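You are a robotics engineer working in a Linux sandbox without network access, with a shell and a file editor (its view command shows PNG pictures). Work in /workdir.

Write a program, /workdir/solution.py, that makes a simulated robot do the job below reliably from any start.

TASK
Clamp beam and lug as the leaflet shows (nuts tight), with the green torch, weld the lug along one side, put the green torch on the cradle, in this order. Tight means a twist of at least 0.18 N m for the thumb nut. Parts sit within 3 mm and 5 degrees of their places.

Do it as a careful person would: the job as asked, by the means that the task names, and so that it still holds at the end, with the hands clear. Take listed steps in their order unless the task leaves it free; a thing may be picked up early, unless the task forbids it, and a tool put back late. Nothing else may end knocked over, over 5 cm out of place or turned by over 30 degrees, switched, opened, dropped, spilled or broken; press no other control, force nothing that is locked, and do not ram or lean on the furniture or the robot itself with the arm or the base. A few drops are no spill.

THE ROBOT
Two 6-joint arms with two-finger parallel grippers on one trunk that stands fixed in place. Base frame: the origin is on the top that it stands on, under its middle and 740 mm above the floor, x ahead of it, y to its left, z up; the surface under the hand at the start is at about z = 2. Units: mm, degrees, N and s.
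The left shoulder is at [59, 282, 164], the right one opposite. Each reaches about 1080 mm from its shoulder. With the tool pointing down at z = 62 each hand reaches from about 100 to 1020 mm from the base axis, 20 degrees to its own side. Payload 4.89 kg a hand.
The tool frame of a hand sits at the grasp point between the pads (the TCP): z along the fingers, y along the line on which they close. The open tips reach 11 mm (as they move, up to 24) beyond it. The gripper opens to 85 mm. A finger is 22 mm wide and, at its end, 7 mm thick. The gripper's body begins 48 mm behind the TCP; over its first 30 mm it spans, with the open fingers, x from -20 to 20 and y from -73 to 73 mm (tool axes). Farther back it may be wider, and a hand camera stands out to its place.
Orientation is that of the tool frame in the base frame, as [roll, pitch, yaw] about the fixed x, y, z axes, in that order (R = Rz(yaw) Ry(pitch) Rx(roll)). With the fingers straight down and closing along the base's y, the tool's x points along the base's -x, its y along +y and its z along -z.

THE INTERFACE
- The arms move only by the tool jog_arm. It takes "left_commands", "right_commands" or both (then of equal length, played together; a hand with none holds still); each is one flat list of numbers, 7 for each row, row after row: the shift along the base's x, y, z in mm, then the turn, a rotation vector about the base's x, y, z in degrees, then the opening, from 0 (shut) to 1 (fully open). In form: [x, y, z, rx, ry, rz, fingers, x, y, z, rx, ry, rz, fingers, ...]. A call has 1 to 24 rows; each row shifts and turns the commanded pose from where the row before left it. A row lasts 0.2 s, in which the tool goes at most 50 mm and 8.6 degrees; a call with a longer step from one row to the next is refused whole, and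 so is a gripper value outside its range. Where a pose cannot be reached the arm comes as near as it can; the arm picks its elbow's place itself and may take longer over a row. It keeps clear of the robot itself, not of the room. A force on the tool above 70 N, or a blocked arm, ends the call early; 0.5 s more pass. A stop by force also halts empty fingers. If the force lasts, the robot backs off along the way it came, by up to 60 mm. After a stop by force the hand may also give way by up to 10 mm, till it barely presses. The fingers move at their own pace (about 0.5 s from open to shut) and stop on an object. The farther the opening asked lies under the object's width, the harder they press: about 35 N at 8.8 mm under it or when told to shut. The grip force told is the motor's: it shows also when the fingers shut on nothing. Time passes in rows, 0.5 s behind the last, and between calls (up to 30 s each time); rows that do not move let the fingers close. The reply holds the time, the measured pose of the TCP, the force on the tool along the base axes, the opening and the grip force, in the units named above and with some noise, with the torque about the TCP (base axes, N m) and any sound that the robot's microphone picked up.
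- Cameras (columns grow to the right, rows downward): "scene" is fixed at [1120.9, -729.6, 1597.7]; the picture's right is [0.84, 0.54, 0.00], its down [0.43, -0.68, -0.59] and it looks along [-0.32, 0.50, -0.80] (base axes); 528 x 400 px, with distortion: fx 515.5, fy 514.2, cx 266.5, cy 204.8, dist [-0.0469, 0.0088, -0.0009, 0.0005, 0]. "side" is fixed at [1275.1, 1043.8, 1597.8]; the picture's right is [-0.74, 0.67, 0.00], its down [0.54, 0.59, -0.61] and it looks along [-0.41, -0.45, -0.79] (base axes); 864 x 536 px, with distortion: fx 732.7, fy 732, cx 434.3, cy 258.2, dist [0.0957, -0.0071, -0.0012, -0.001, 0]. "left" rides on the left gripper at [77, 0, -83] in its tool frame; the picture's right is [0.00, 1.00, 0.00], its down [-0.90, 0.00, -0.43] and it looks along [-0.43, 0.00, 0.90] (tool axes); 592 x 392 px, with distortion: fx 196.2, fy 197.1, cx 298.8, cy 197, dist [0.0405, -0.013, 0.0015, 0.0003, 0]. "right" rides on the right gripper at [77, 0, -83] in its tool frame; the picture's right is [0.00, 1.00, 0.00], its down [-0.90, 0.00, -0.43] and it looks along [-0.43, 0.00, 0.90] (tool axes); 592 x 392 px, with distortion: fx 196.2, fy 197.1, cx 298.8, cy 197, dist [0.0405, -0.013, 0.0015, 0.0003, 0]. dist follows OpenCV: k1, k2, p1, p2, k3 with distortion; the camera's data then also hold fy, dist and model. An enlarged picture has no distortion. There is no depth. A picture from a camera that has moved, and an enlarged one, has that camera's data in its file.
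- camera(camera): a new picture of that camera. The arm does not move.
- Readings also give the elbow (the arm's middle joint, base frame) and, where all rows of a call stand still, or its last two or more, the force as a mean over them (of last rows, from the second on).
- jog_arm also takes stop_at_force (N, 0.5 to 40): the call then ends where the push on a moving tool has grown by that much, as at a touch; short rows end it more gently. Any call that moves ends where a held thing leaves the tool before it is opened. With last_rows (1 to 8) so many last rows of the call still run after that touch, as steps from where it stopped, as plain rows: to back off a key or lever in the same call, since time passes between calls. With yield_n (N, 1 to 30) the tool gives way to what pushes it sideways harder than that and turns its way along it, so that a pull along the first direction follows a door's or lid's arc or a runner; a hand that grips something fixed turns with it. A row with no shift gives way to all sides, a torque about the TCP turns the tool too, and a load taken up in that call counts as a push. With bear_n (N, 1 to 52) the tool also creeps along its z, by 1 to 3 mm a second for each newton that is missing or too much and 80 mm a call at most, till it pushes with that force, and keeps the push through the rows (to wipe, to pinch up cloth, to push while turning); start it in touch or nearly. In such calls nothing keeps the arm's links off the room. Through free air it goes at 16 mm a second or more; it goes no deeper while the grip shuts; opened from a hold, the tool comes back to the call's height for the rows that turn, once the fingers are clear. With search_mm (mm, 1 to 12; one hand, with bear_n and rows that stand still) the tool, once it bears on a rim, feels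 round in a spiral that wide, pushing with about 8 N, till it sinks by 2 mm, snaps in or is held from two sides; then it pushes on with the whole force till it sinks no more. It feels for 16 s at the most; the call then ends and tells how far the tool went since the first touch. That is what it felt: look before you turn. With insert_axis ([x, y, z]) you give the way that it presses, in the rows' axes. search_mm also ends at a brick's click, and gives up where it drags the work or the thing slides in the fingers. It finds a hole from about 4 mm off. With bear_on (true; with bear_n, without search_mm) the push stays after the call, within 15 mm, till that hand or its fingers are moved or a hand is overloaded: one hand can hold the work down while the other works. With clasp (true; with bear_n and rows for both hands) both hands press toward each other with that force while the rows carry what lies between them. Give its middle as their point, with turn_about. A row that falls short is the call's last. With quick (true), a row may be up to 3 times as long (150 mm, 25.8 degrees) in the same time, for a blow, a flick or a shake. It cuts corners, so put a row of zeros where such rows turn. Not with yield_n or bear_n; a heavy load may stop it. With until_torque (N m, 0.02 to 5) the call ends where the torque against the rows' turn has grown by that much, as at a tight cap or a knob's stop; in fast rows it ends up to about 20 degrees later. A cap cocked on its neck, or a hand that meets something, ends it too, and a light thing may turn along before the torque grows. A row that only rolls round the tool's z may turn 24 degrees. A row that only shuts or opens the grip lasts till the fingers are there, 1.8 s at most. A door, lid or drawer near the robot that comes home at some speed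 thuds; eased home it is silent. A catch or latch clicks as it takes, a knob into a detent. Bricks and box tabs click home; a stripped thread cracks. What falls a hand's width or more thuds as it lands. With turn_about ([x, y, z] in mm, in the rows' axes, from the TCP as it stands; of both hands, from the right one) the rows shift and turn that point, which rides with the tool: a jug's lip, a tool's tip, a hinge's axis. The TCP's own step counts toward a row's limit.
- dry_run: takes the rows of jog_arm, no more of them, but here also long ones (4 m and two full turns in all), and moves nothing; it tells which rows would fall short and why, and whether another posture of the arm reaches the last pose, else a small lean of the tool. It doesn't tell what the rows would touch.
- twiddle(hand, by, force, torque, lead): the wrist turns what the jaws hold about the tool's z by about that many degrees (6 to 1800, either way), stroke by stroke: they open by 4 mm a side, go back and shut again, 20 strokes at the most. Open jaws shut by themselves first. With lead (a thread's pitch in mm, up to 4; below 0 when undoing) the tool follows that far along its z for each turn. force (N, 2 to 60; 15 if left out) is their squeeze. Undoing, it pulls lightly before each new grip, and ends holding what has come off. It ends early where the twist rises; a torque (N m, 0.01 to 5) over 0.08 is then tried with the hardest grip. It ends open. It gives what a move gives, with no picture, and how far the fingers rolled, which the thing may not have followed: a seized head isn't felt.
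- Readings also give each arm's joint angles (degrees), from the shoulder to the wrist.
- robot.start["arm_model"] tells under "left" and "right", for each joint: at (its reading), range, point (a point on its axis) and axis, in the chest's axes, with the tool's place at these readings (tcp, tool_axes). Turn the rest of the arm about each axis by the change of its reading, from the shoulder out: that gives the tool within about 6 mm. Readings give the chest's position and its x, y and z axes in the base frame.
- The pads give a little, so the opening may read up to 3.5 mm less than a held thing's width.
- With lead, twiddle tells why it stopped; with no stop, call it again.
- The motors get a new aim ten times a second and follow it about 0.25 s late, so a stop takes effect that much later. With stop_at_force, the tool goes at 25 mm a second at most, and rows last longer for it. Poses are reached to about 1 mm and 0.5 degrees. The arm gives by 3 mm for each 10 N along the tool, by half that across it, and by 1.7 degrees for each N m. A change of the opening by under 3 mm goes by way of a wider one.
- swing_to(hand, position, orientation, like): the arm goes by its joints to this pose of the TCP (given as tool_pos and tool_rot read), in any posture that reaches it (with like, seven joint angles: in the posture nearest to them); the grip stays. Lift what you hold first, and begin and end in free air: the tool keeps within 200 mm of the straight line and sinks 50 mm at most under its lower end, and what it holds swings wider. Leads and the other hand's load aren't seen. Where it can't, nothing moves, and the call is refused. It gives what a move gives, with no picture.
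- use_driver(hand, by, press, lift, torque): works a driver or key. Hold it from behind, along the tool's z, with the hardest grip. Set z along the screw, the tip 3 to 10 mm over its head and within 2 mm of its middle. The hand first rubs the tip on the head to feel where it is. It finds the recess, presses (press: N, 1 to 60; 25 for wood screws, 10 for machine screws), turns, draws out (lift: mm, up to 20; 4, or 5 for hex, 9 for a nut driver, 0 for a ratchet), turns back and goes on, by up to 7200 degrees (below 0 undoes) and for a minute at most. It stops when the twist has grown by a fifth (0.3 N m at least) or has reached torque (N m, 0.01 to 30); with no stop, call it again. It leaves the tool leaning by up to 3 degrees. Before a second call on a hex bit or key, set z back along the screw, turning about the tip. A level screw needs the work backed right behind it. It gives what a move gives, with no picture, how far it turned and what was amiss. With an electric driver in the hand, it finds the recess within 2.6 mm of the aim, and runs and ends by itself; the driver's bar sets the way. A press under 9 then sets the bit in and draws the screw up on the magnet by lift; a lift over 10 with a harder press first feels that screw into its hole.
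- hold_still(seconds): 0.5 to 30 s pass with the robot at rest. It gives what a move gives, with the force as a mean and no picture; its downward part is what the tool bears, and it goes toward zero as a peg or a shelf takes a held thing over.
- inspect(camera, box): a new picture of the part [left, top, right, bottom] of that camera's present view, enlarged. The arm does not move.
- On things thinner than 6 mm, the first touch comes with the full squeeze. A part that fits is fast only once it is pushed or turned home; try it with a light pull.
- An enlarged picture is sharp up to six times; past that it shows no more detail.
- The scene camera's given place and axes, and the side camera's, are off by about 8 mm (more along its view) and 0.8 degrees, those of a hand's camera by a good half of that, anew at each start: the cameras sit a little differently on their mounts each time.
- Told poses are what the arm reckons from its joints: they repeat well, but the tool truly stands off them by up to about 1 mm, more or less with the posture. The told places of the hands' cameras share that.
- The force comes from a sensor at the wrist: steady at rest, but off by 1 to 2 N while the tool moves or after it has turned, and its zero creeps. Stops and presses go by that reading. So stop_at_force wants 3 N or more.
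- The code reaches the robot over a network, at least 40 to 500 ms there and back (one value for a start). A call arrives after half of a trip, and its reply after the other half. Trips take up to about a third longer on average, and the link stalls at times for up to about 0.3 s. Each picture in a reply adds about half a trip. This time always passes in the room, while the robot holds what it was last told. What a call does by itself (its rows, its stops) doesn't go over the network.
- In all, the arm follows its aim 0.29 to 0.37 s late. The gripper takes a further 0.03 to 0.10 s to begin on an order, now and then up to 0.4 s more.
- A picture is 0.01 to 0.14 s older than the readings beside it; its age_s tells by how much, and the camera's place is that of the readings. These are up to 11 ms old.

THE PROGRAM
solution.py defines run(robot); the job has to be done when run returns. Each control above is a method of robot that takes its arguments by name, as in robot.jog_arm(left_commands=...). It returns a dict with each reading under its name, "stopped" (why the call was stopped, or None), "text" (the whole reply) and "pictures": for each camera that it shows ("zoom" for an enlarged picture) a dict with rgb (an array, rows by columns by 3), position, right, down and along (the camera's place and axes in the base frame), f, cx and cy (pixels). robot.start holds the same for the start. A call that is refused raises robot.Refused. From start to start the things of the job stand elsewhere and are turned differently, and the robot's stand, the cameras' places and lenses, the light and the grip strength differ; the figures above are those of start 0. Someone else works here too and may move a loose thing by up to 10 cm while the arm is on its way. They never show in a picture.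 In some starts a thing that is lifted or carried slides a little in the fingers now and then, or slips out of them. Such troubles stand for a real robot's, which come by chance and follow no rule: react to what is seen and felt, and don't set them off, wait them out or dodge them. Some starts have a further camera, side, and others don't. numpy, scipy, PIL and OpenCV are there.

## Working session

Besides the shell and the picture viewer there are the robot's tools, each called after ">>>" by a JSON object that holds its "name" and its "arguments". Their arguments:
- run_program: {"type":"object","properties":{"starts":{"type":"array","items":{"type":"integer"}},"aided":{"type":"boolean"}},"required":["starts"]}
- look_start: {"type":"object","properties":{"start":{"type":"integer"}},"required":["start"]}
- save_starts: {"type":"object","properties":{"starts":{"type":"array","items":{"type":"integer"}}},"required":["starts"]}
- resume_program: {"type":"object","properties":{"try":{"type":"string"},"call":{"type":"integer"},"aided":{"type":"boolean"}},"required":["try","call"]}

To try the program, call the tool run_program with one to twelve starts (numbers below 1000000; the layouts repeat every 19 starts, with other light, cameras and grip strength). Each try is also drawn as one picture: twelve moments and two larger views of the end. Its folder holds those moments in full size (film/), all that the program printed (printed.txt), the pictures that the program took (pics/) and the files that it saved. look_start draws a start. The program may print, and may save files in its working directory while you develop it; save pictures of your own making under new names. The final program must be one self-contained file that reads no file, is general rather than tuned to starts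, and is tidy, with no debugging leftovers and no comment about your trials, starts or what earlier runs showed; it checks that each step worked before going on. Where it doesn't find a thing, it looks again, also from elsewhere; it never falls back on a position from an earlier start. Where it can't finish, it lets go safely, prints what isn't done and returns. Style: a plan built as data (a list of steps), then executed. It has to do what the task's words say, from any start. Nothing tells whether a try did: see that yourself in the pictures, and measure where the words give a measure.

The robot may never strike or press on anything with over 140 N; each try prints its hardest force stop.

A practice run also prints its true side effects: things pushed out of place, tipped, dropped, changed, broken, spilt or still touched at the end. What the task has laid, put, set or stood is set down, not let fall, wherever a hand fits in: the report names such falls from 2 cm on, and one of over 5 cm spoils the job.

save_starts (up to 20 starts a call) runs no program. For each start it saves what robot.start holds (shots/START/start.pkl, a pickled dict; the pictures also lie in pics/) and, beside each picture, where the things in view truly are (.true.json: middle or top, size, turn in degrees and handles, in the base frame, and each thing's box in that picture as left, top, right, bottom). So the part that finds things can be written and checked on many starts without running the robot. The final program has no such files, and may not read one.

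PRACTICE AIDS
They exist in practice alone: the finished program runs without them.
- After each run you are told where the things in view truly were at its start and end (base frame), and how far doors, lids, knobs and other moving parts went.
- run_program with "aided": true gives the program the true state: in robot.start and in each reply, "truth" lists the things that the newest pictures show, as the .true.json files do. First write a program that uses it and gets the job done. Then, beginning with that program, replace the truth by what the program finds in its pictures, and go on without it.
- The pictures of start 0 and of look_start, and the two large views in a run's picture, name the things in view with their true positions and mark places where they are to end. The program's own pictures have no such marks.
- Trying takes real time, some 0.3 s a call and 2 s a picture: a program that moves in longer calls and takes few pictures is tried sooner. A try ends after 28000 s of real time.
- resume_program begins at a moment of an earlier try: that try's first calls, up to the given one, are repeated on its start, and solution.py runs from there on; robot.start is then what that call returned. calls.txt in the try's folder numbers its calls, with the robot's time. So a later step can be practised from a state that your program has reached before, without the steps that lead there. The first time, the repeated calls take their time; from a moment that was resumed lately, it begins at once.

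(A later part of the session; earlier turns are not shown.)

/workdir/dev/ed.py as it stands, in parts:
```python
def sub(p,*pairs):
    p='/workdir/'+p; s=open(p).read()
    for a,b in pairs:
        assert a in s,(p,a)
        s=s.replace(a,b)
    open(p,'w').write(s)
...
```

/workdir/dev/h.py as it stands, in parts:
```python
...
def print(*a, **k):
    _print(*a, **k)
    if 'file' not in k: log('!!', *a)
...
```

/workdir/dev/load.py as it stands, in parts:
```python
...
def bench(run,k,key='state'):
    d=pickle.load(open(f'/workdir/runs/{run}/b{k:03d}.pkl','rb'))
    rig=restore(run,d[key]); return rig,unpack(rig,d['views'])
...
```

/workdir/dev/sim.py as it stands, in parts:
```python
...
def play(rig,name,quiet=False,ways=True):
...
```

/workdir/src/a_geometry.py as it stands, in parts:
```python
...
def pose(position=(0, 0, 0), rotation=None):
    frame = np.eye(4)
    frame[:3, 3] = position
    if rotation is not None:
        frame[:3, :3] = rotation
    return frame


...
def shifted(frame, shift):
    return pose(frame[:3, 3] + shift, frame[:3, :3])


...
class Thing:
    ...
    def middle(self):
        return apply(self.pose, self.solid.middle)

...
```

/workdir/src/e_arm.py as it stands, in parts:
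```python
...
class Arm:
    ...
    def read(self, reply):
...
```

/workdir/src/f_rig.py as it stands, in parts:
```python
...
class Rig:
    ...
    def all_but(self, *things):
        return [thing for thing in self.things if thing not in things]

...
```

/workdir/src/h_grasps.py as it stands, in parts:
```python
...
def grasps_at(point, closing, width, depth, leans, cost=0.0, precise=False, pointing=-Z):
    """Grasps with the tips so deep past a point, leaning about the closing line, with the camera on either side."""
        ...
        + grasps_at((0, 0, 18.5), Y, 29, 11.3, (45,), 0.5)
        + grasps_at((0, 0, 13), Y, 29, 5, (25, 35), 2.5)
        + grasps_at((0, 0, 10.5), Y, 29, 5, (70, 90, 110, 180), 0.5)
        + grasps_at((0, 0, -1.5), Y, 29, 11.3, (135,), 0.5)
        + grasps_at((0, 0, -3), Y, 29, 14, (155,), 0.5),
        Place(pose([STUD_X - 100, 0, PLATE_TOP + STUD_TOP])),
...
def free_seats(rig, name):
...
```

```bash
cd /workdir; grep -n -A9 '"nut": Kind' /tmp/src_v014/h_grasps.py; cat dev/sim.py; cat dev/load.py; cat dev/h.py; cat dev/build.py
```

```text
106:    "nut": Kind(
107-        grasps_at((0, 0, 10.5), Y, 29, 6, (0,), 0, True)[:1]
108-        + grasps_at((0, 0, 12), Y, 29, 3, (15, 25, 35), 0.5)
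109-        + grasps_at((0, 0, 14), Y, 29, 6.5, (45,), 0.5)
110-        + grasps_at((0, 0, 10.5), Y, 29, 5, (70, 90, 110, 180), 0.5)
111-        + grasps_at((0, 0, 3), Y, 29, 6.5, (135, 155), 0.5),
112-        Place(pose([STUD_X - 100, 0, PLATE_TOP + STUD_TOP])),
113-        stops_at(BESIDE_PLATE, NUT, (-Z, Z), (0,)) + stops_at(OUTER_HOLES, NUT, (X,)),
114-        tuple(turn_by(yaw) for yaw in range(0, 360, 20))),
115-    "lug": Kind(
"""offline dry run of the planner, with travel"""
exec(open('/workdir/dev/load.py').read())
def go(rig,arm,goal):
    t=time.process_time()
    for k,r in enumerate((22,8)):
        way=rig.way_to(arm,goal,r)
        if way: break
    arm.joints=goal; arm.pose=arm.posture(goal)[0][0]
    t=time.process_time()-t
    return ('NOWAY' if not way else f"{len(way)}{'t'*k}")+(f'({t:.0f}s)' if t>3 else '')
def play(rig,name,quiet=False,ways=True):
    out=[]
    for n in range(5):
        t=time.process_time()
        loose=[x for x in rig.all_but(*rig.fitted) if x.name==name]; m=choose_transfer(rig,loose)
        if not m:
            try: a,fr=choose_shove(rig,loose[0])
            except Trouble as e: out.append('FAIL '+str(e)); return False,out
            sh=fr[3][:3,3]-fr[2][:3,3]; loose[0].pose=shifted(loose[0].pose,sh)
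            out.append(f'SHOVE {a.side} {sh.round()} lean {angle_between(fr[0][:3,2],-Z):.0f} room {rig.room(a,a.joints_for(fr),6,None,rig.all_but(loose[0]),REST_JOINTS).min(1).round()} {time.process_time()-t:.0f}s'); continue
        s=tell(m)+f' {time.process_time()-t:.0f}s'; a=m.arm; a.opening=m.take.opening; w=[]
        if ways:
            tool=m.take.place.pose@m.grasp.pose; w.append(go(rig,a,a.joints_for(tool@APPROACH)[0]))
            a.held,a.grip,a.opening=m.thing,inverse(m.grasp.pose),m.grasp.width; a.joints=a.joints_for(shifted(tool,m.take.lift))[0]
            tool=m.leave.place.pose@m.grasp.pose; w.append(go(rig,a,a.joints_for(shifted(tool,(m.leave.place.lead_in+33)*Z))[0]))
        m.thing.pose=m.leave.place.pose.copy()
        if ways:
            a.held=None; a.opening=m.leave.opening; a.joints=a.joints_for(tool@APPROACH)[0]; w.append(go(rig,a,REST_JOINTS))
        out.append(s+' '+' '.join(w))
        if m.leave.place.is_seat:
            if name=='nut': m.thing.pose=shifted(m.thing.pose,-7*Z)
            rig.fitted.append(m.thing); return True,out
    return False,out+['LOOP']
if __name__=='__main__':
  for run in sys.argv[1:]:
    rig=world('/workdir/runs/'+run)[0] if run.startswith('007') else state(run,1)
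    lines=[]
    for name in ('shoe','shoe','beam','strap','strap','nut','nut','lug'):
        ok,out=play(rig,name)
        if not ok or len(out)>1 or 'NOWAY' in out[0] or 't' in out[0].split('s ')[-1]: lines+=out
    print(run,*lines,sep='\n  ',flush=True)
import pickle,time,glob,json,sys
for _f in sorted(glob.glob('/workdir/src/*.py')): exec(compile(open(_f).read(),_f,'exec'))
exec(open('/workdir/dev/draw.py').read())
class Fake:
    def __init__(s,start): s.start=start
def start_of(s): return pickle.load(open(f'/workdir/shots/{s}/start.pkl','rb'))
def truth_of(s):
    seen={}
    for f in glob.glob(f'/workdir/shots/{s%19}/pics/*.true.json'):
        for t in json.load(open(f))['things']: seen[(t['name'],tuple(t.get('centre',t.get('top'))))]=t
    return [t for k,t in sorted(seen.items())]
def survey_of(run):
    d=pickle.load(open(f'{run}/survey.pkl','rb'))
    rig=Rig(Fake(d['start']))
    for a in rig.arms.values(): a.joints=REST_JOINTS.copy(); a.pose=a.posture(REST_JOINTS)[0][0]
    return rig,[View(e['camera'],e['picture'],e['balls']).mounted(np.eye(4)) for e in d['log']]
def versus(t,s,key):
    T=min([x for x in truth_of(s) if key in x['name']],key=lambda x:np.linalg.norm(np.array(x['centre'])-t.middle))
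    return f"{(t.middle-T['centre']).round(1)} yaw {wrap(heading(t.pose)+180-T['yaw']):.0f} tilt {angle_between(t.pose[:3,2],Z):.0f}/{T['tilt']}"
def add_lead(rig):
    if rig.things and not any(t.name=='earth lead' for t in rig.things): rig.things.append(Thing('earth lead',FEET_AND_EARTH_LEAD,pose(rig.one('plate').pose[:3,3])@turn_by(90)))
def world(run):
    rig,views=survey_of(run)
    rig.mounts,T=pickle.load(open(run+'/world.pkl','rb'))
    rig.things=[Thing(n,PLATE if n=='plate' else SEARCHES[n][0],p) for n,p in T]; add_lead(rig)
    for v in views: v.mounted(rig.mounts[v.camera])
    return rig,views
def tell(m):
    a,b=m.take.place.pose@m.grasp.pose,m.leave.place.pose@m.grasp.pose
    return f"{m.thing.name} {m.thing.middle[:2].round()} {m.arm.side[0]} w{m.grasp.width:.0f} {'' if m.leave.place.is_seat else 'STOP'} to {m.thing.at(m.leave.place.pose).middle.round()} dn{-m.leave.place.pose[2,:3].round(1)} cost {m.cost:.1f} ({m.take.cost:.1f} {m.leave.cost:.1f}) lean {angle_between(a[:3,2],-Z):.0f} {angle_between(b[:3,2],-Z):.0f}"
def why(rig,arm,thing,place,g,spare=5):
    tool=place@g.pose
    joints = arm.joints_for([tool, blend(tool, tool @ APPROACH, 0.3), tool @ APPROACH, shifted(tool, (KINDS[thing.name].lead_in+40) * Z)])
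    head=f'{arm.side[0]} w{g.width:.0f} lean {angle_between(tool[:3,2],-Z):.0f} q{joints[0].round()}'
    if not arm.allows(joints).all(): return head+' joints'
    b=arm.balls(joints,g.width+2*spare)[:,5:]
    out=[]
    for t in rig.all_but(thing)+[None]:
        r=room_around(b,[t] if t else [])
        k=np.unravel_index(r.argmin(),r.shape)
        out.append((round(float(r.min())-0.1*(t is None),1),t.name if t else 'bench',int(k[0]),int(k[1]+5-35)))
    return f"{head} {sorted(out)[:2]} {rig.room(arm, joints, g.width+2*spare, None, rig.all_but(thing), REST_JOINTS).min(1)[:2].round()}"
def restore(run,s):
    rig=Rig(Fake(pickle.load(open(f'/workdir/runs/{run}/first.pkl','rb'))))
    rig.mounts,rig.homes=s['mounts'],s['homes']
    rig.things=[Thing(n,{'plate': PLATE, 'earth lead': FEET_AND_EARTH_LEAD}.get(n) or SEARCHES[n][0],p) for n,p in s['things']]; add_lead(rig)
    rig.fitted=[rig.things[k] for k in s['fitted']]; rig.unsettled={rig.things[k]:v for k,v in s.get('unsettled',{}).items()}
    for side,a in rig.arms.items():
        h,a.grip,a.held_width,a.held_from,a.asked_opening,a.way_out,a.pose,a.opening=s['arms'][side]
        a.held=None if h is None else rig.things[h]; a.joints=a.joints_for(a.pose)[0]; a.aim=a.pose
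    return rig
def unpack(rig,packed):
    return [View(e['camera'],dict(e['picture'],rgb=cv2.imdecode(e['jpg'],1)),e['balls']).mounted(rig.mounts[e['camera']]) for e in packed]
def moment(run,k):
    d=pickle.load(open(f'/workdir/runs/{run}/m{k:03d}.pkl','rb'))
    rig=restore(run,d['state']); return rig,unpack(rig,d['views']),rig.things[d['index']],d
def bench(run,k,key='state'):
    d=pickle.load(open(f'/workdir/runs/{run}/b{k:03d}.pkl','rb'))
    rig=restore(run,d[key]); return rig,unpack(rig,d['views'])
def state(run,k): return restore(run,pickle.load(open(f'/workdir/runs/{run}/state{k}.pkl','rb')))
def crop(v,things,others,centre,radius,H=300,label=''):
    p,dep=v.project(centre); r=radius*v.focal/dep; sc=H/2/r
    M=np.array([[sc,0,H*0.755-sc*p[0]],[0,sc,H/2-sc*p[1]]])
    im=cv2.warpAffine(v.rgb[...,::-1].copy(),M,(int(H*1.51),H),flags=cv2.INTER_CUBIC)
    for t in things:
        i=v.visible_edges(t,[*things,*others])
        if not len(i): continue
        px,_=v.project(apply(t.pose,t.solid.points[i])); _,_,m,c,ps=v.match_edges(t,i,0.8)
        for q,ok in zip(px@M[:,:2].T+M[:,2],(np.abs(m)<np.maximum(0.8,1.1*ps))&(c>0.25)):
            cv2.circle(im,tuple((q*16).round().astype(int)),16,((0,255,0) if t is things[0] else (255,255,0)) if ok else (0,0,255),-1,cv2.LINE_AA,4)
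    cv2.putText(im,label+' '+v.camera,(4,14),0,0.5,(255,0,255),1)
    return im
# ---- dev harness
import pickle, time, traceback, os, sys
np.set_printoptions(precision=2, suppress=True, linewidth=200)
DEV = dict(n=0, log=None, k=0, rig=None)
RESUME = None   # (state file, first step)
LAST = None
def log(*a):
    if DEV['log'] is None: DEV['log'] = open('log.txt', 'w')
    print(*a, file=DEV['log'], flush=True)
def brief(p): return f"{p[:3,3].round(1)} h{heading(p):.1f} t{angle_between(p[:3,2],Z):.1f}"
class Spy:
    def __init__(s, robot): s._r = robot; s.start = robot.start; s.Refused = robot.Refused
    def __getattr__(s, name):
        def f(**k):
            try: r = getattr(s._r, name)(**k)
            except s._r.Refused as e:
                log('  REFUSED', name, e); raise
            DEV['n'] += 1
            if name not in ('inspect', 'camera'):
                sides = [x for x in ('left', 'right') if x + '_commands' in k or k.get('hand') == x]
                extra = [l for l in r['text'].split('\n') if l and not l.startswith(('left_', 'right_', 'chest', 'clock', 'left joints', 'right joints'))]
                who = [fr.name for fr in traceback.extract_stack()[-8:-1] if fr.name not in ('call', 'jog', 'follow', 'wrapped', '_spy_jog')][-2:]
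                if name == 'hold_still' and DEV['rig']: sides = [x for x, a in DEV['rig'].arms.items() if a.held]
                if sides or extra:
                    log(f"  {DEV['n']} {r.get('clock')}s {'/'.join(who)}", *[f"{x[0]} {r[x+'_tool_pos']} e{(r[x+'_tool_pos']-DEV.get('aims',{}).get(x,np.array(r[x+'_tool_pos']))).round(1).tolist()} F{r[x+'_contact_force']} T{r[x+'_wrist_torque']} o{r[x+'_opening']} g{r[x+'_grasp_force']}".replace(', ', ' ') for x in sides], *extra)
            elif 'truth' in r: DEV['truth'] = r['truth']
            return r
        return f
def _draw(v, things, others):
    im = v.rgb[..., ::-1].copy()
    for t in things:
        i = v.visible_edges(t, [*things, *others])
        if not len(i): continue
        px, _ = v.project(apply(t.pose, t.solid.points[i])); _, _, m, c, ps = v.match_edges(t, i, 0.8)
        for p, ok in zip(px, (np.abs(m) < np.maximum(0.8, 1.1 * ps)) & (c > 0.25)):
            cv2.circle(im, tuple((p * 16).round().astype(int)), 14, ((0, 255, 0) if t is things[0] else (255, 255, 0)) if ok else (0, 0, 255), -1, cv2.LINE_AA, 4)
    return cv2.resize(im, (int(im.shape[1] * 392 / im.shape[0]), 392), interpolation=cv2.INTER_AREA)
def _state(rig):
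    ix = {id(t): k for k, t in enumerate(rig.things)}
    return dict(mounts=rig.mounts, things=[(t.name, t.pose) for t in rig.things], fitted=[ix[id(t)] for t in rig.fitted], unsettled={ix[id(t)]: v for t, v in rig.unsettled.items()}, homes=rig.homes,
                arms={s: (ix.get(id(a.held)), a.grip, a.held_width, a.held_from and (a.held_from.place.pose, a.held_from.place.lead_in, a.held_from.opening), a.asked_opening, a.way_out, a.pose, a.opening) for s, a in rig.arms.items()}, call=DEV['n'])
def _pack(v): return dict(camera=v.camera, balls=v.robot_balls, jpg=cv2.imencode('.jpg', v.rgb, [1, 97])[1], picture=dict(f=v.focal, cx=v.centre[0], cy=v.centre[1], position=v.told[:3, 3], right=v.told[:3, 0], down=v.told[:3, 1], along=v.told[:3, 2]))
_look = Rig.look
def _spy_look(self, *a, **k):
    v = _look(self, *a, **k); DEV.setdefault('views', []).append(v); return v
Rig.look = _spy_look
_jog = Rig.jog
def _spy_jog(self, rows, **o):
    aims = {a: a.aim[:3, 3] + np.sum(r, axis=0)[:3] for a, r in rows.items()}
    DEV['aims'] = {a.side: p for a, p in aims.items()}
    try: return _jog(self, rows, **o)
    finally: DEV['aims'] = {}
Rig.jog = _spy_jog
_measure = measure
def measure(rig, thing, *a, **k):
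    before = thing.pose; DEV['views'] = []; state = _state(rig)
    ok = _measure(rig, thing, *a, **k)
    views = DEV['views']; DEV['k'] += 1; others = rig.all_but(thing)
    log(f" M{DEV['k']} {thing.name} {ok} {brief(thing.pose)} moved {thing.pose[:3,3]-before[:3,3]} {spin_of(thing.pose[:3,:3]@before[:3,:3].T)}", ' '.join('%s %.2f/%d' % (v.camera[:2], *support([v], thing, others)) for v in views))
    pickle.dump(dict(state=state, index=rig.things.index(thing), after=thing.pose, views=[_pack(v) for v in views], poses=[v.pose for v in views]), open(f"m{DEV['k']:03d}.pkl", 'wb'))
    return ok
_find = find
def find(rig, views, thing, *a):
    t = time.process_time(); ok = _find(rig, views, thing, *a)
    log(f" find {thing.name} {ok} {len(views)} views", brief(thing.pose) + ' %.2f/%d' % support(views, thing, rig.things, 1.2) if ok else '', f'{time.process_time()-t:.0f}s')
    return ok
def _with_views(f):
    def wrapped(rig):
        DEV['views'] = []; state = _state(rig)
        try: f(rig)
        finally:
            DEV['k'] += 1
            pickle.dump(dict(state=state, end=_state(rig), views=[_pack(v) for v in DEV['views']]), open(f"b{DEV['k']:03d}.pkl", 'wb'))
        log(f" B{DEV['k']}", ' '.join('%s %.2f/%d' % (t.name, *support(DEV['views'][:2 * len(rig.finders) - 2], t, rig.things, 1.5)) for t in rig.things if t.name in PARTS + SIGNS))
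    return wrapped
check_bench = _with_views(check_bench)
_bare = bare_places
def bare_places(rig):
    DEV['views'] = []; state = _state(rig); r = _bare(rig); DEV['k'] += 1
    pickle.dump(dict(state=state, end=state, views=[_pack(v) for v in DEV['views']]), open(f"b{DEV['k']:03d}.pkl", 'wb'))
    log(f" SEAM{DEV['k']}", r)
    return r
PLAN[0].action = _with_views(survey)
_choose = choose_transfer
def choose_transfer(rig, things):
    t = time.process_time(); m = _choose(rig, things); name = things[0].name
    if not m: return log(f" PLAN {name} SHOVE", things[0].middle.round())
    a, b = m.take.place.pose @ m.grasp.pose, m.leave.place.pose @ m.grasp.pose
    log(f" PLAN {name} {m.thing.middle.round()} {m.arm.side} w{m.grasp.width:.0f} {'' if m.leave.place.is_seat else 'STOP'} to {brief(m.leave.place.pose)} cost {m.cost:.1f} ({m.take.cost:.1f} {m.leave.cost:.1f}) lean {angle_between(a[:3,2],-Z):.0f} {angle_between(b[:3,2],-Z):.0f} {time.process_time()-t:.0f}s")
    return m
_print = print
def print(*a, **k):
    _print(*a, **k)
    if 'file' not in k: log('!!', *a)
_carry = carry_out
def carry_out(rig, step):
    k = ALL.index(step) if step in ALL else 99; DEV['rig'] = rig
    pickle.dump(_state(rig), open(f'state{k}.pkl', 'wb'))
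    log(f"STEP {k} {step.title} (call {DEV['n']}, {time.time()-DEV['t0']:.0f}s)")
    return _carry(rig, step)
ALL = list(PLAN)
_init = Rig.__init__
def _resumed(self, robot):
    if RESUME:
        robot.start = pickle.load(open(f'/workdir/runs/{RESUME[0]}/first.pkl', 'rb'))
    pickle.dump(robot.start, open('first.pkl', 'wb'))
    _init(self, robot)
    if RESUME:
        s = pickle.load(open(f'/workdir/runs/{RESUME[0]}/state{RESUME[1]}.pkl', 'rb'))
        self.call('hold_still', seconds=0.5)
        for a in self.arms.values(): a.aim = a.pose
        self.mounts, self.homes = s['mounts'], s['homes']; DEV['n'] += s['call']
        self.things = [Thing(n, {'plate': PLATE, 'earth lead': FEET_AND_EARTH_LEAD}.get(n) or SEARCHES[n][0], p) for n, p in s['things']]
        self.fitted = [self.things[k] for k in s['fitted']]; self.unsettled = {self.things[k]: v for k, v in s.get('unsettled', {}).items()}
        for side, a in self.arms.items():
            h, a.grip, a.held_width, a.held_from, a.asked_opening, a.way_out = s['arms'][side][:6]
            a.held = None if h is None else self.things[h]
            a.held_from = Stance(0, Place(*a.held_from[:2]), a.held_from[2]) if isinstance(a.held_from, tuple) else None
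Rig.__init__ = _resumed
_run = run
def run(robot):
    DEV['t0'] = time.time()
    PLAN[:] = ALL[RESUME[1] if RESUME else 0:LAST]
    try: _run(Spy(robot))
    except Exception:
        print(traceback.format_exc()[-900:])
    if DEV['rig']: pickle.dump(_state(DEV['rig']), open(f'state{LAST or len(ALL)}.pkl', 'wb'))
    log(f"END call {DEV['n']} {time.time()-DEV['t0']:.0f}s")
DROPS = {}
_take = take
def take(rig, arm, thing, grasp, stance):
    _take(rig, arm, thing, grasp, stance)
    rng = DEV.setdefault('rng', np.random.default_rng(int(abs(rig.finders['scene'].told[:3, 3]).sum() * 10)))
    if rng.uniform() < DROPS.pop(thing.name, 0):
        goal = shifted(arm.pose, rng.normal(size=3) * [7, 7, 0] - 10 * Z) @ pose(rotation=spin(rng.normal(size=3) * 7))
        rig.move(arm, goal, 0.2)
        log(f' DROP {thing.name} from {brief(thing.pose)}')
        held, arm.held = arm.held, None
        rig.set_fingers(arm, arm.opening + 14); rig.call('hold_still', seconds=1); rig.follow(arm, [shifted(arm.pose, 25 * Z)], 0.2); rig.set_fingers(arm, 0)
        raise Trouble(f'TEST DROP {thing.name}')
"""build.py [tail.py ...]: concatenates src/*.py and the given dev tails into solution.py"""
import sys,glob
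text=''.join(open(f).read() for f in sorted(glob.glob('/workdir/src/*.py')))
for f in sys.argv[1:]:
    text+='\n\n'+(open(f).read() if f.endswith('.py') else f+'\n')
open('/workdir/solution.py','w').write(text)
compile(text,'solution.py','exec')
print(len(text.split('\n')),'lines')
```

```bash
cd /workdir; cat dev/ed.py; python - <<'EOF'
exec(open('dev/ed.py').read())
sub('src/h_grasps.py',("""        + grasps_at((0, 0, 13), Y, 29, 5, (25, 35), 2.5)
""","""        + grasps_at((0, 0, 13), Y, 29, 5, (25, 35), 2.5)
        + grasps_at((0, 0, 14), Y, 29, 6.5, (45,), 2)
"""),("""        + grasps_at((0, 0, -1.5), Y, 29, 11.3, (135,), 0.5)
""","""        + grasps_at((0, 0, 2.5), Y, 29, 7, (135,), 0.5)
"""))
EOF
cat > /tmp/p9.py <<'EOF'
exec(open('/workdir/dev/sim.py').read().split("if __name__")[0])
rig,_=bench('018_start57',69,'end')
n=[t for t in rig.all_but(*rig.fitted) if t.name=='nut']; print([(t.middle.round(),t.pose[2,2].round(1)) for t in n])
for t in n:
    if t.pose[2,2]>0:
        t.pose=shifted(free_seats(rig,'nut')[0].pose,-7*Z); rig.fitted.append(t)
ok,out=play(rig,'nut'); print(ok,*out,sep='\n   ',flush=True)
EOF
timeout 550 python /tmp/p9.py
```

```text
def sub(p,*pairs):
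    p='/workdir/'+p; s=open(p).read()
    for a,b in pairs:
        assert a in s,(p,a)
        s=s.replace(a,b)
    open(p,'w').write(s)
def between(p,a,b,new):
    p='/workdir/'+p; s=open(p).read()
    i=s.index(a); j=s.index(b,i+1) if b else len(s)
    open(p,'w').write(s[:i]+new+s[j:])
[(array([600., 493.,   8.]), np.float64(-1.0))]
True
   nut [600. 493.] l w29 STOP to [564. 100.  56.] dn[-1. -0.  0.] cost 23.9 (2.9 4.3) lean 45 45 76s 2 4 3
   nut [564. 100.] l w29 STOP to [659. 420.   8.] dn[ 0. -0. -1.] cost 12.1 (3.1 2.0) lean 55 35 9s 2 3 2
   nut [659. 420.] l w29  to [489. 370. 155.] dn[-0.  0. -1.] cost 0.5 (0.5 0.0) lean 0 0 1s 2 2 2
```

```bash
cd /workdir; cat src/c_vision.py src/d_search.py
```

```text
# ---------------------------------------------------------------- fitting solids to pictures

FREE = (30, 30, 30, 30, 30, 30)
STANDING = (30, 30, 0.01, 0.01, 0.01, 30)


def edge_field(tone):
    """A picture's edges as complex numbers with twice the direction across them, rows being the real axis."""
    doubled = np.sum((cv2.Sobel(tone, -1, 0, 1) + 1j * cv2.Sobel(tone, -1, 1, 0)) ** 2, axis=2) / 64
    return doubled / (np.abs(doubled) + 25)


class View:
    """A picture without distortion. The pose's axes are the picture's right, down and along."""

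    def __init__(self, camera, picture, robot_balls):
        self.camera = camera
        self.rgb = np.ascontiguousarray(picture["rgb"])
        self.size = np.array(self.rgb.shape[1::-1])
        self.focal = picture["f"]
        self.centre = np.array([picture["cx"], picture["cy"]])
        axes = np.array([picture["right"], picture["down"], picture["along"]]).T
        self.pose = self.told = pose(picture["position"], Rotation.from_matrix(axes).as_matrix())
        self.tone = cv2.GaussianBlur(np.sqrt(self.rgb.astype(np.float32) + 12) * 16, (0, 0), 0.8)
        self.grain = max(0.3, float(np.median(np.linalg.norm(self.tone[:, 2:] - self.tone[:, :-2], axis=2))) / 2)
        self.robot_balls = robot_balls
        self.robot_depth = None

    def mounted(self, mount):
        """Corrects the told pose, and notes for every fourth pixel how far away the robot is in the way."""
        self.pose = self.told @ mount
        columns, rows = np.meshgrid(*[np.arange(1.5, size + 2, 4) for size in self.size])
        rays = self.rays(np.dstack([columns, rows]))
        self.robot_depth = np.full(rows.shape, np.inf)
        for ball in self.robot_balls:
            to = ball[:3] - self.pose[:3, 3]
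            if np.linalg.norm(to) > ball[3] + 20:
                ahead = rays @ to
                hit = (ahead > 0) & (to @ to - ahead ** 2 < (ball[3] + 1.5) ** 2)
                self.robot_depth[hit] = np.minimum(self.robot_depth[hit], ahead[hit])
        return self

    def project(self, points):
        local = apply(inverse(self.pose), points)
        depth = np.maximum(local[..., 2], 1e-3)
        return self.centre + self.focal * local[..., :2] / depth[..., None], depth

    def contains(self, pixels, border=2):
        return np.all((pixels >= border) & (pixels <= self.size - 1 - border), axis=-1)

    def rays(self, pixels):
        flat = (pixels - self.centre) / self.focal
        return unit(flat @ self.pose[:3, :2].T + self.pose[:3, 2])

    def shows(self, points, things=()):
        """Which of the points are in the picture, and behind neither the robot nor one of the things."""
        eye = self.pose[:3, 3]
        pixels, _ = self.project(points)
        seen = self.contains(pixels, 3)
        cells = (pixels[seen] / 4).astype(int)
        seen[seen] = self.robot_depth[cells[:, 1], cells[:, 0]] > np.linalg.norm(points[seen] - eye, axis=1)
        rays = unit(points - eye)
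        for thing in things:
            to = thing.middle - eye
            near = seen & (to @ to - (rays @ to) ** 2 < thing.solid.radius ** 2)
            if near.any():
                back = inverse(thing.pose)
                seen[near] = ~thing.solid.hides(apply(back, eye), apply(back, points[near] - 2 * rays[near]), 0.7)
        return seen

    def visible_edges(self, thing, others=()):
        """Indices of the edge samples of a thing that show in the picture."""
        solid = thing.solid
        eye = apply(inverse(thing.pose), self.pose[:3, 3])
        sight = unit(eye - solid.points)
        a, b = np.sum(sight * solid.face_a, axis=1), np.sum(sight * solid.face_b, axis=1)
        facing = np.where(solid.rounded, a * b <= 0, np.maximum(a, b) > 0.05)
        index = np.flatnonzero(facing)
        index = index[self.shows(apply(thing.pose, solid.points[index]), [t for t in others if t is not thing])]
        return index[~solid.hides(eye, solid.points[index])]

    def line_up(self, thing, reach):
        """Turns the view till a thing's edges lie best on those in the picture, up to reach mm away."""
        index = self.visible_edges(thing)
        points = apply(thing.pose, thing.solid.points[index])
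        pixels = self.project(points)[0]
        tangents = unit(self.project(points + thing.solid.tangents[index] @ thing.pose[:3, :3].T)[0] - pixels)
        middle, depth = self.project(thing.middle)
        span = int(min(reach * self.focal / depth, 150))
        edges = np.pad(ndimage.gaussian_filter(edge_field(self.tone), 1.5), span)
        score = np.zeros((2 * span + 1, 2 * span + 1))
        for (column, row), tangent in zip(pixels.round().astype(int), tangents @ [1j, 1]):
            score -= (edges[row:row + 2 * span + 1, column:column + 2 * span + 1] / tangent ** 2).real
        if len(index) > 100:
            shift = np.array(np.unravel_index(score.argmax(), score.shape))[::-1] - span
            turn = spin(np.degrees(np.cross(self.rays(middle + shift), self.rays(middle))))
            self.pose = pose(self.pose[:3, 3], turn @ self.pose[:3, :3])

    def match_edges(self, thing, index, reach):
        """Looks up to reach mm across each edge sample for the edge in the picture.

        Gives the samples' places, the directions in which they must move, by how many mm,
        how clear each edge is (0 to 1), and the size of a pixel there.
        """
        points = apply(thing.pose, thing.solid.points[index])
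        tangents = thing.solid.tangents[index] @ thing.pose[:3, :3].T
        pixels, depth = self.project(points)
        ways = np.cross(points - self.pose[:3, 3], tangents)
        ways /= np.maximum(np.linalg.norm(ways @ self.pose[:3, :2], axis=1, keepdims=True), 1e-9)
        across = ways @ self.pose[:3, :2]
        along = across[:, ::-1] * [1, -1]
        pixel_size = depth / self.focal
        span = np.clip(reach / pixel_size, 2, 40)
        steps = np.arange(-int(span.max()) - 2, int(span.max()) + 3)
        lines = (pixels[:, None] + steps[:, None] * across[:, None]).astype(np.float32)
        strips = [cv2.remap(self.tone, lines + np.float32(side * along[:, None]), None, cv2.INTER_LINEAR,
                            borderMode=cv2.BORDER_REPLICATE) for side in (-1.5, 0, 1.5)]
        profile = sum(strips) / 3
        step = np.linalg.norm(profile[:, 2:] - profile[:, :-2], axis=2) / 2
        skew = np.linalg.norm(strips[2] - strips[0], axis=2)[:, 2:-2] / 3
        left, here, right = step[:, :-2], step[:, 1:-1], step[:, 2:]
        strength = np.maximum(here - 1.5 * skew - 0.8 * self.grain, 0) * ((here >= left) & (here > right))
        clarity = strength / (strength + 2.0)
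        offsets = steps[2:-2] / span[:, None]
        best = np.argmax(clarity * np.maximum(1 - 0.6 * offsets ** 2, 0), axis=1)
        pick = np.arange(len(best)), best
        peak = (left[pick] - right[pick]) / np.minimum(2 * (left[pick] + right[pick] - 2 * here[pick]), -1e-6)
        misses = (steps[2:-2][best] + np.clip(peak, -0.5, 0.5)) * pixel_size
        return points, ways, misses, clarity[pick], pixel_size


def nudged(frame, twist):
    return frame @ pose(twist[:3], spin(twist[3:]))


def twist_between(a, b):
    step = inverse(a) @ b
    return np.append(step[:3, 3], spin_of(step[:3, :3]))


def leverage(frame, points, ways):
    """How far points move along ways for each mm and degree that the frame moves in its own axes."""
    local = ways @ frame[:3, :3]
    return np.hstack([local, np.radians(np.cross(apply(inverse(frame), points), local))])


def fit(views, loose, fixed=(), others=(), reaches=(6, 4, 2.5, 1.5, 1, 1), view_play=None, mount_plays=None):
    """Moves things, and cameras if they have play, till the things' edges lie on those in the pictures.

    loose maps each thing that may move to its play: three lengths and three angles in its own axes.
    fixed things serve as landmarks, others only hide. mount_plays gives each camera a play that its views
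    share; they are then first lined up on the first thing. Gives the correction of each such mount.
    """
    mounts = {camera: Thing(camera, None, np.eye(4)) for camera in mount_plays or ()}
    movers = {**loose, **{mount: mount_plays[camera] for camera, mount in mounts.items()}}
    if view_play is not None:
        movers.update({view: view_play for view in views})
    column = {mover: slice(6 * k, 6 * k + 6) for k, mover in enumerate(movers)}
    expected = {mover: mover.pose for mover in movers}
    stiffness = 1 / np.concatenate([np.asarray(play, float) for play in movers.values()]) ** 2
    shown = [*loose, *fixed]
    blockers = list(dict.fromkeys([*shown, *others]))
    remounted = [view for view in views if view.camera in mounts]
    for view in remounted:
        view.line_up(shown[0], 5 * mount_plays[view.camera][2])
    for reach in reaches:
        rows, misses, weights, scales = [], [], [], []
        for view, thing in itertools.product(views, shown):
            index = view.visible_edges(thing, blockers)
            if len(index) < 4:
                continue
            points, ways, miss, clarity, pixel_size = view.match_edges(thing, index, reach)
            row = np.zeros((len(index), len(stiffness)))
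            for mover, sign in ((thing, 1), (view, -1), (mounts.get(view.camera), -1)):
                if mover in column:
                    row[:, column[mover]] = sign * leverage((thing if sign > 0 else view).pose, points, ways)
            rows.append(row)
            misses.append(miss)
            weights.append(clarity ** 2 / (0.3 ** 2 + pixel_size ** 2))
            scales.append(np.maximum(0.3 * reach, 0.7 * pixel_size))
        if not rows:
            break
        rows, misses, weights, scales = map(np.concatenate, (rows, misses, weights, scales))
        strain = np.concatenate([twist_between(expected[mover], mover.pose) for mover in movers])
        step = np.zeros(len(stiffness))
        for slack in (3, 2, 1.4, 1, 1):
            trust = weights / (1 + ((misses - rows @ step) / (slack * scales)) ** 2) ** 2
            step = np.linalg.solve((rows.T * trust) @ rows + np.diag(stiffness),
                                   rows.T @ (trust * misses) - stiffness * strain)
        for mover in movers:
            mover.pose = nudged(mover.pose, step[column[mover]])
        for view in remounted:
            shared = step[column[mounts[view.camera]]]
            view.pose, expected[view] = nudged(view.pose, shared), nudged(expected[view], shared)
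    return {camera: mount.pose for camera, mount in mounts.items()}


def support(views, thing, others=(), tolerance=0.8):
    """The share of a thing's visible edges that the pictures bear out, and how many samples show."""
    borne, count = 0.0, 0
    for view in views:
        index = view.visible_edges(thing, others)
        if len(index):
            _, _, miss, clarity, pixel_size = view.match_edges(thing, index, tolerance)
            borne += np.sum(np.minimum(2 * clarity, 1) * (np.abs(miss) < np.maximum(tolerance, 1.1 * pixel_size)))
            count += len(index)
    return borne / (count + 10), count


# ---------------------------------------------------------------- finding things whose place is not known

BENCH = np.array([[60.0, -520.0], [860.0, 900.0]])
COLOURS = {"blue": (196, 232, 0.38), "yellow": (40, 62, 0.55), "brass": (30, 62, 0.45), "green": (110, 165, 0.3),
           "red": (345, 20, 0.5)}


def colour_mask(view, colour):
    low, high, saturation = COLOURS[colour]
    smooth = cv2.GaussianBlur(view.rgb, (0, 0), 0.7).astype(np.float32)
    hue, depth, value = cv2.split(cv2.cvtColor(smooth, cv2.COLOR_RGB2HSV))
    return ((hue - low) % 360 < (high - low) % 360) & (depth > saturation) & (depth * value > 16)


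def sample(view, image, points):
    pixels = np.clip(view.project(points)[0].round(), 0, view.size - 1).astype(int)
    return image[pixels[..., 1], pixels[..., 0]]


def colour_share(views, points, colour, others=()):
    """The share of the points, as far as they show, that have the colour."""
    hits = np.concatenate([sample(v, colour_mask(v, colour), points[v.shows(points, others)]) for v in views])
    return hits.sum() / max(len(hits), 1)


def grid(low, high, cell):
    axes = [np.arange(a, b + cell / 2, cell) for a, b in zip(low, high)]
    return np.stack(np.meshgrid(*axes, indexing="ij"), axis=-1)


def level_edges(views, height, cell, colour):
    """The edges, or the borders of a colour, that the pictures show on a level plane."""
    places = grid([*BENCH[0], height], [*BENCH[1], height], cell)[:, :, 0]
    total, count = 0, 0
    for view in views:
        seen = view.shows(places.reshape(-1, 3)).reshape(places.shape[:2])
        tone = np.dstack([30 * colour_mask(view, colour)] * 3).astype(np.float32) if colour else view.tone
        plan = cv2.remap(tone, view.project(places)[0].astype(np.float32), None, cv2.INTER_LINEAR)
        total = total + ndimage.binary_erosion(seen) * edge_field(plan)
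        count = count + seen
    return ndimage.gaussian_filter(total / (count + 0.25 * len(views)), 0.7)


def standing_guesses(views, solid, levels, period, colour=None, rest=np.eye(4), count=6):
    """The likeliest poses of a solid at rest on the bench, judged by its level edges at these heights."""
    cell = 2.5 if solid.radius < 140 else 4
    points, ways = apply(rest, solid.points), solid.tangents @ rest[:3, :3].T
    layers = []
    for height in levels:
        edges = level_edges(views, height, cell, colour)
        shape = [fft.next_fast_len(n + 40) for n in edges.shape]
        level = (np.abs(points[:, 2] - height) < 0.5) & (np.abs(ways[:, 2]) < 0.01)
        layers.append((fft.fft2(np.complex64(edges), shape), points[level, :2] @ [1, 1j], ways[level, :2] @ [1, 1j]))
    best, best_turn = np.full(edges.shape, -np.inf), np.zeros(edges.shape)
    for turn in np.arange(0, np.radians(period), 1.6 * cell / solid.radius):
        product = 0
        for spectrum, places, tangents in layers:
            template = np.zeros(shape, np.complex64)
            cells = np.round(places * np.exp(1j * turn) / cell)
            np.add.at(template, (cells.real.astype(int), cells.imag.astype(int)), -(tangents * np.exp(1j * turn)) ** 2)
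            product = product + spectrum * np.conj(fft.fft2(template))
        score = fft.ifft2(product).real[:best.shape[0], :best.shape[1]]
        best_turn[score > best] = turn
        best = np.maximum(best, score)
    peaks = np.argwhere(best == ndimage.maximum_filter(best, 9))
    peaks = peaks[np.argsort(-best[tuple(peaks.T)])[:count]]
    return [pose([*(BENCH[0] + cell * peak), 0], spin(np.degrees(best_turn[tuple(peak)]) * Z)) @ rest for peak in peaks]


def colour_blobs(views, colour, others, cell=6):
    """Lumps of space over the bench that have the colour in most pictures, as lists of points, largest first."""
    places = grid([*BENCH[0], 3], [*BENCH[1], 165], cell)
    masks = [colour_mask(view, colour) for view in views]
    votes = sum(sample(view, np.pad(mask[1:-1, 1:-1], 1), places).astype(int) for view, mask in zip(views, masks))
    solid = votes >= 2
    points = places[solid]
    seen = np.array([view.shows(points, others) for view in views])
    hits = np.sum(seen & [sample(view, mask, points) for view, mask in zip(views, masks)], axis=0)
    solid[solid] = (hits >= max(2, 0.3 * len(views))) & (hits >= 0.74 * seen.sum(0))
    labels, count = ndimage.label(ndimage.binary_dilation(solid))
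    blobs = [places[solid & (labels == k + 1)] for k in range(count)]
    return sorted(blobs, key=len, reverse=True)


def stray_table(views, colour, places, others):
    """How far each place of a grid lies outside the colour's outlines or inside other things, with its slope."""
    points = places.reshape(-1, 3)
    squares, looks = 0, 0
    for view in views:
        distance = cv2.distanceTransform(np.uint8(~colour_mask(view, colour)), cv2.DIST_L2, 3)
        away = sample(view, np.minimum(distance, 999), points) * view.project(points)[1] / view.focal
        seen = view.shows(points)
        close = seen & (away > 0) & (away < 25)
        seen[close] = view.shows(points[close], others)
        squares, looks = squares + seen * np.minimum(away, 50) ** 2, looks + seen
    stray = np.sqrt(squares / np.maximum(looks, 1)) - room_around(np.pad(points, ((0, 0), (0, 1))), others, 0)
    stray = ndimage.gaussian_filter(stray.reshape(places.shape[:3]), 0.6)
    return np.stack([stray, *np.gradient(stray, points[1, 2] - points[0, 2])], axis=-1)


def tumbled_guesses(views, solid, colour, blob, others, count=100, cell=3):
    """The likeliest poses, however turned, of a painted solid within a blob of its colour."""
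    rng = np.random.default_rng(len(blob))
    low = blob.min(0) - 25
    table = stray_table(views, colour, grid(low, blob.max(0) + 25, cell), others)
    probes = np.vstack([piece for piece in solid.pieces if len(piece) <= 16]) - solid.middle
    on_a_face = spin(rng.uniform(0, 360, (1200, 1)) * Z) @ np.tile(Rotation.create_group("O").as_matrix(), (50, 1, 1))
    turns = np.vstack([on_a_face, Rotation.from_quat(rng.normal(size=(1500, 4))).as_matrix()])
    middles = blob[rng.integers(len(blob), size=len(turns))]
    for slack in np.geomspace(20, 3, 22):
        arms = probes @ turns.transpose(0, 2, 1)
        cells = np.clip(((middles[:, None] + arms - low) / cell).round().astype(int), 0, np.array(table.shape[:3]) - 1)
        found = table[cells[..., 0], cells[..., 1], cells[..., 2]]
        misses, slopes = found[..., :1], found[..., 1:]
        rows = np.concatenate([slopes, np.radians(np.cross(arms, slopes))], axis=2)
        trusted = (rows / (1 + (misses / slack) ** 2)).transpose(0, 2, 1)
        steps = -np.linalg.solve(trusted @ rows + 0.15 * np.eye(6), trusted @ misses)[..., 0]
        middles, turns = middles + steps[:, :3], spin(steps[:, 3:]) @ turns
    costs = np.minimum(misses[..., 0], 6).mean(1) - 0.5 * (np.abs(turns[:, 2]).max(1) > 0.97)

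    guesses = []
    left = np.argsort(costs)
    while len(left) and len(guesses) < 3 * count:
        k = left[0]
        frame = pose(middles[k] - turns[k] @ solid.middle, turns[k])
        filled = np.mean(solid.distance(apply(inverse(frame), blob)) < 4)
        guesses.append((costs[k] - 6 * filled, frame))
        alike = (np.linalg.norm(middles[left] - middles[k], axis=1) < 8) & (np.sum(turns[left] * turns[k], (1, 2)) > 2.95)
        left = left[~alike]
    return [frame for _, frame in sorted(guesses, key=lambda guess: guess[0])[:count]]


def has_room(thing, others):
    """False for a thing that would be sunk in the bench or in others, or would lie where its twin does."""
    balls = np.pad(apply(thing.pose, thing.solid.points[~thing.solid.rounded]), ((0, 0), (0, 1)))
    twins = [other for other in others if other.solid is thing.solid]
    return (np.mean(room_around(balls, others, 0) < -2.5) < 0.28
            and all(np.linalg.norm(twin.middle - thing.middle) > 12 for twin in twins))


def best_fit(views, thing, guesses, play, others, enough):
    """Fits the thing from one guess after another. Gives the best support and the pose that has it."""
    best = 0, thing.pose
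    for guess in guesses:
        candidate = thing.at(guess)
        level_nut = play is FREE and thing.solid is NUT and abs(guess[2, 2]) > 0.9999
        loose = {candidate: STANDING if level_nut else play}
        fit(views, loose, others=others, reaches=(8, 6, 4, 2.5))
        if support(views, candidate, others, 2)[0] > 0.3:
            fit(views, loose, others=others, reaches=(4, 2.5, 1.5, 1.5))
        share, count = support(views, candidate, others, 1.2)
        score = share * min(1, count / (20 * len(views)))
        if score > best[0] and has_room(candidate, others):
            best = score, candidate.pose
        if best[0] >= enough:
            break
    return best


def height_map(things, cell):
    """How high the things stand over each place of the bench."""
    places = grid([*BENCH[0], 0], [*BENCH[1], 0], cell)[:, :, 0]
    heights = np.zeros(places.shape[:2])
    for thing in things:
        near = np.linalg.norm(places[..., :2] - thing.middle[:2], axis=2) < thing.solid.radius
        back = inverse(thing.pose)
        shares = thing.solid.met_at(apply(back, 1e6 * Z), apply(back, places[near]), 0)
        heights[near] = np.maximum(heights[near], 1e6 * (1 - shares))
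    return heights


def come_to_rest(solid, spots, turns, heights, cell):
    """Rolls a solid downhill over each spot till it lies on what is there. Gives its middles and turns."""
    outline = np.vstack([piece for piece in solid.pieces if len(piece) <= 16] + [solid.spread(40)[0]]) - solid.middle
    for step in np.geomspace(14, 0.6, 22):
        arms = outline @ turns.transpose(0, 2, 1)
        cells = np.clip((spots[:, None] + arms[..., :2] - BENCH[0]) / cell + 0.5, 0, np.array(heights.shape) - 1)
        needed = heights[cells[..., 0].astype(int), cells[..., 1].astype(int)] - arms[..., 2]
        turns = spin(step * unit(np.cross(arms[np.arange(len(arms)), needed.argmax(1)], Z))) @ turns
    return np.column_stack([spots, needed.max(1)]), turns


def strange_edges(view, known):
    """A picture's edges without those of the known things and of the robot."""
    keep = np.uint8(np.isinf(view.robot_depth)).repeat(4, 0).repeat(4, 1)[:view.size[1], :view.size[0]].copy()
    for thing in known:
        index = view.visible_edges(thing, known)
        points, ways = thing.solid.points[index], thing.solid.tangents[index] * thing.solid.spacing / 2
        strokes = view.project(apply(thing.pose, np.stack([points - ways, points + ways], axis=1)))[0]
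        cv2.polylines(keep, list(np.int32(strokes.round())), False, 0, 3)
    return keep * edge_field(view.tone)


def blurred(edges, pixels):
    wide = pixels * ndimage.gaussian_filter(edges, pixels)
    return wide / (np.abs(wide) + 0.5)


def edge_scores(edges, solid, middles, turns):
    """How well the solid's edges lie on those of the views, for each of many poses."""
    points, tangents, face_a, face_b = solid.spread(60)
    arms, ways = (points - solid.middle) @ turns.transpose(0, 2, 1), tangents @ turns.transpose(0, 2, 1)
    total = 0
    for view, field in edges.items():
        sight = unit(((view.pose[:3, 3] - middles)[:, None] @ turns)[:, 0])
        facing = np.maximum(sight @ face_a.T, sight @ face_b.T) > 0.1
        pixels = view.project(middles[:, None] + arms)[0]
        along = (view.project(middles[:, None] + arms + ways)[0] - pixels) @ [1j, 1]
        cells = np.clip(pixels.round(), 0, view.size - 1).astype(int)
        match = -(field[cells[..., 1], cells[..., 0]] * np.conj(along) / (along + 1e-9)).real
        total = total + np.sum(facing * view.contains(pixels) * (match - 0.1), axis=1)
    return total


def likeliest(views, solid, middles, turns, others):
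    """Sifts many poses of a solid by their edges, from coarse to fine, and shakes the good ones into place."""
    def worth(view):
        return np.sum(view.shows(middles[:200], others) * np.sqrt(view.focal / view.project(middles[:200])[1]))

    rng = np.random.default_rng(len(views))
    sharp = {view: strange_edges(view, others) for view in sorted(views, key=worth)[-6:]}
    for blur, count in ((3.5, 300), (2, 80), (1, 12)):
        edges = {view: blurred(field, max(1, blur * view.focal / np.linalg.norm(middles.mean(0) - view.pose[:3, 3])))
                 for view, field in sharp.items()}
        scores = [edge_scores(edges, solid, middles[k:k + 5000], turns[k:k + 5000]) for k in range(0, len(turns), 5000)]
        best = np.argsort(-np.concatenate(scores))[:count]
        for play in blur * np.array([1, 0.8, 0.6, 0.4]):
            shakes = play * rng.normal(size=(len(best), 20, 6)) * np.linspace(0, 1.5, 20)[:, None]
            middles = (middles[best, None] + shakes[..., :3]).reshape(-1, 3)
            turns = spin(np.degrees(shakes[..., 3:].reshape(-1, 3)) * 1.5 / solid.radius) @ turns[best.repeat(20)]
            best = 20 * np.arange(len(best)) + edge_scores(edges, solid, middles, turns).reshape(-1, 20).argmax(1)
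        middles, turns = middles[best], turns[best]
    return [pose(middle - turn @ solid.middle, turn) for middle, turn in zip(middles, turns)]


def fallen_guesses(views, solid, trail, scatter, others, count=40000, cell=3):
    """The likeliest poses of a solid that fell, and came to rest so far from a trail of points."""
    rng = np.random.default_rng(len(views))
    spots = trail[rng.integers(len(trail), size=count), :2] + scatter * rng.normal(size=(count, 2))
    turns = Rotation.from_quat(rng.normal(size=(count, 4))).as_matrix()
    yield from likeliest(views, solid, *come_to_rest(solid, spots, turns, height_map(others, cell), cell), others)


def shaken_guesses(views, thing, frame, scatter, others, count=12000):
    """The likeliest poses of a thing that has shifted and turned by about so much along and round a frame's axes."""
    shakes = np.random.default_rng(len(views)).normal(size=(count, 6)) * scatter
    turns = spin(shakes[:, 3:] @ frame[:3, :3].T)
    middles = apply(frame, shakes[:, :3]) + turns @ (thing.middle - frame[:3, 3])
    yield from likeliest(views, thing.solid, middles, turns @ thing.pose[:3, :3], others)
```

```bash
cd /workdir/runs; for s in 36 57 63 74 64 58 59 61; do echo == $s; ls -lt --time-style=full-iso 018_start$s | head -5 | awk '{print $7,$9}'; tail -n 2 018_start$s/log.txt | cut -c1-200; cat 018_start$s/printed.txt 2>/dev/null| tail -n 14 | cut -c1-160; done
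```

```text
== 36
 
09:33:50.533949852 log.txt
09:32:00.749954783 b077.pkl
09:31:53.536606453 pics
09:31:37.486894136 m076.pkl
 B77 leaflet 0.76/1267 beam 0.66/1151 shoe 0.77/1049 lug 0.69/689 torch 0.62/1531 shoe 0.72/1112 strap 0.75/1743 strap 0.70/1841 card 0.76/937 nut 0.76/458 nut 0.70/475
 PLAN nut SHOVE [663. 370.   8.]
screw the first nut tight: TEST DROP nut
screw the second nut tight: the nut is not where it was
== 57
 
08:40:50.646092658 log.txt
08:38:13.848052847 b069.pkl
08:38:12.862320839 pics
08:38:06.062073950 state7.pkl
 B69 leaflet 0.68/1251 beam 0.68/1110 strap 0.71/1785 nut 0.81/454 lug 0.70/693 torch 0.70/1480 shoe 0.74/1103 shoe 0.79/1083 card 0.79/1085 strap 0.75/1757 nut 0.70/413
 PLAN nut SHOVE [600. 493.   8.]
put the first strap on its stud: the strap slipped out of the fingers
put the second strap on its stud: the strap slipped out of the fingers
put the second strap on its stud: the strap slipped out of the fingers
screw the first nut tight: TEST DROP nut
== 63
 
08:35:04.646108196 log.txt
08:31:41.301926169 b043.pkl
08:31:40.522304555 pics
08:31:33.669791369 state7.pkl
 B43 leaflet 0.70/1289 beam 0.70/1135 shoe 0.73/1131 shoe 0.74/1071 strap 0.73/1731 strap 0.69/1780 nut 0.82/454 lug 0.64/587 torch 0.63/1426 card 0.79/974 nut 0.64/308
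 PLAN nut SHOVE [636. 518.   7.]
screw the first nut tight: TEST DROP nut
screw the first nut tight: the nut is not where it was
== 74
 
08:50:17.306067210 film
08:49:39.086293836 log.txt
08:49:39.086293836 state13.pkl
08:49:39.085832615 printed.txt
!! Not done: set the lug into the forks; weld the lug along one side; put the torch on its cradle
END call 689 1851s
put the first strap on its stud: the strap slipped out of the fingers
screw the second nut tight: the fingers missed the nut
set the lug into the forks: TEST DROP lug
set the lug into the forks: no hand can get at the lug as it lies
set the lug into the forks: no hand can get at the lug as it lies
set the lug into the forks: no hand can get at the lug as it lies
set the lug into the forks: no hand can get at the lug as it lies
Not done: set the lug into the forks; weld the lug along one side; put the torch on its cradle
== 64
 
10:03:48.285869117 film
10:02:59.812382330 log.txt
10:02:59.812382330 state13.pkl
10:02:59.812076881 printed.txt
!! Not done: set the lug into the forks; weld the lug along one side; put the torch on its cradle
END call 1222 6270s
stand the second shoe in its ringed holes: the shoe slipped out of the fingers
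screw the first nut tight: TEST DROP nut
set the lug into the forks: TEST DROP lug
set the lug into the forks: the lug does not come to lie so that it can be fitted
set the lug into the forks: the lug does not come to lie so that it can be fitted
set the lug into the forks: the lug does not come to lie so that it can be fitted
set the lug into the forks: the lug does not come to lie so that it can be fitted
Not done: set the lug into the forks; weld the lug along one side; put the torch on its cradle
== 58
 
08:41:19.326091370 film
08:40:36.003756549 log.txt
08:40:36.003756549 state13.pkl
08:40:36.003483441 state12.pkl
STEP 12 take the hands away (call 640, 1326s)
END call 640 1326s
set the lug into the forks: TEST DROP lug
weld the lug along one side: TEST DROP torch
== 59
 
09:10:46.582012004 film
09:10:05.899324349 log.txt
09:10:05.899324349 state13.pkl
09:10:05.898995556 printed.txt
!! Not done: screw the first nut tight; screw the second nut tight; set the lug into the forks; weld the lug along one side; put the torch on its cradle
END call 760 3079s
screw the first nut tight: TEST DROP nut
screw the first nut tight: the nut is nowhere to be seen
screw the first nut tight: the nut is nowhere to be seen
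screw the first nut tight: the nut is nowhere to be seen
screw the first nut tight: the nut is nowhere to be seen
Not done: screw the first nut tight; screw the second nut tight; set the lug into the forks; weld the lug along one side; put the torch on its cradle
== 61
 
09:25:34.993972107 film
09:25:07.408465743 log.txt
09:25:07.408465743 state13.pkl
09:25:07.408151458 printed.txt
!! Not done: stand the second shoe in its ringed holes; lay the beam into the shoes; put the first strap on its stud; put the second strap on its stud; screw the first nut tight; screw the second nut 
END call 483 3997s
stand the second shoe in its ringed holes: the shoe slipped out of the fingers
stand the second shoe in its ringed holes: the shoe is nowhere to be seen
stand the second shoe in its ringed holes: the shoe is nowhere to be seen
stand the second shoe in its ringed holes: the shoe is nowhere to be seen
stand the second shoe in its ringed holes: the shoe is nowhere to be seen
Not done: stand the second shoe in its ringed holes; lay the beam into the shoes; put the first strap on its stud; put the second strap on its stud; screw the f
```

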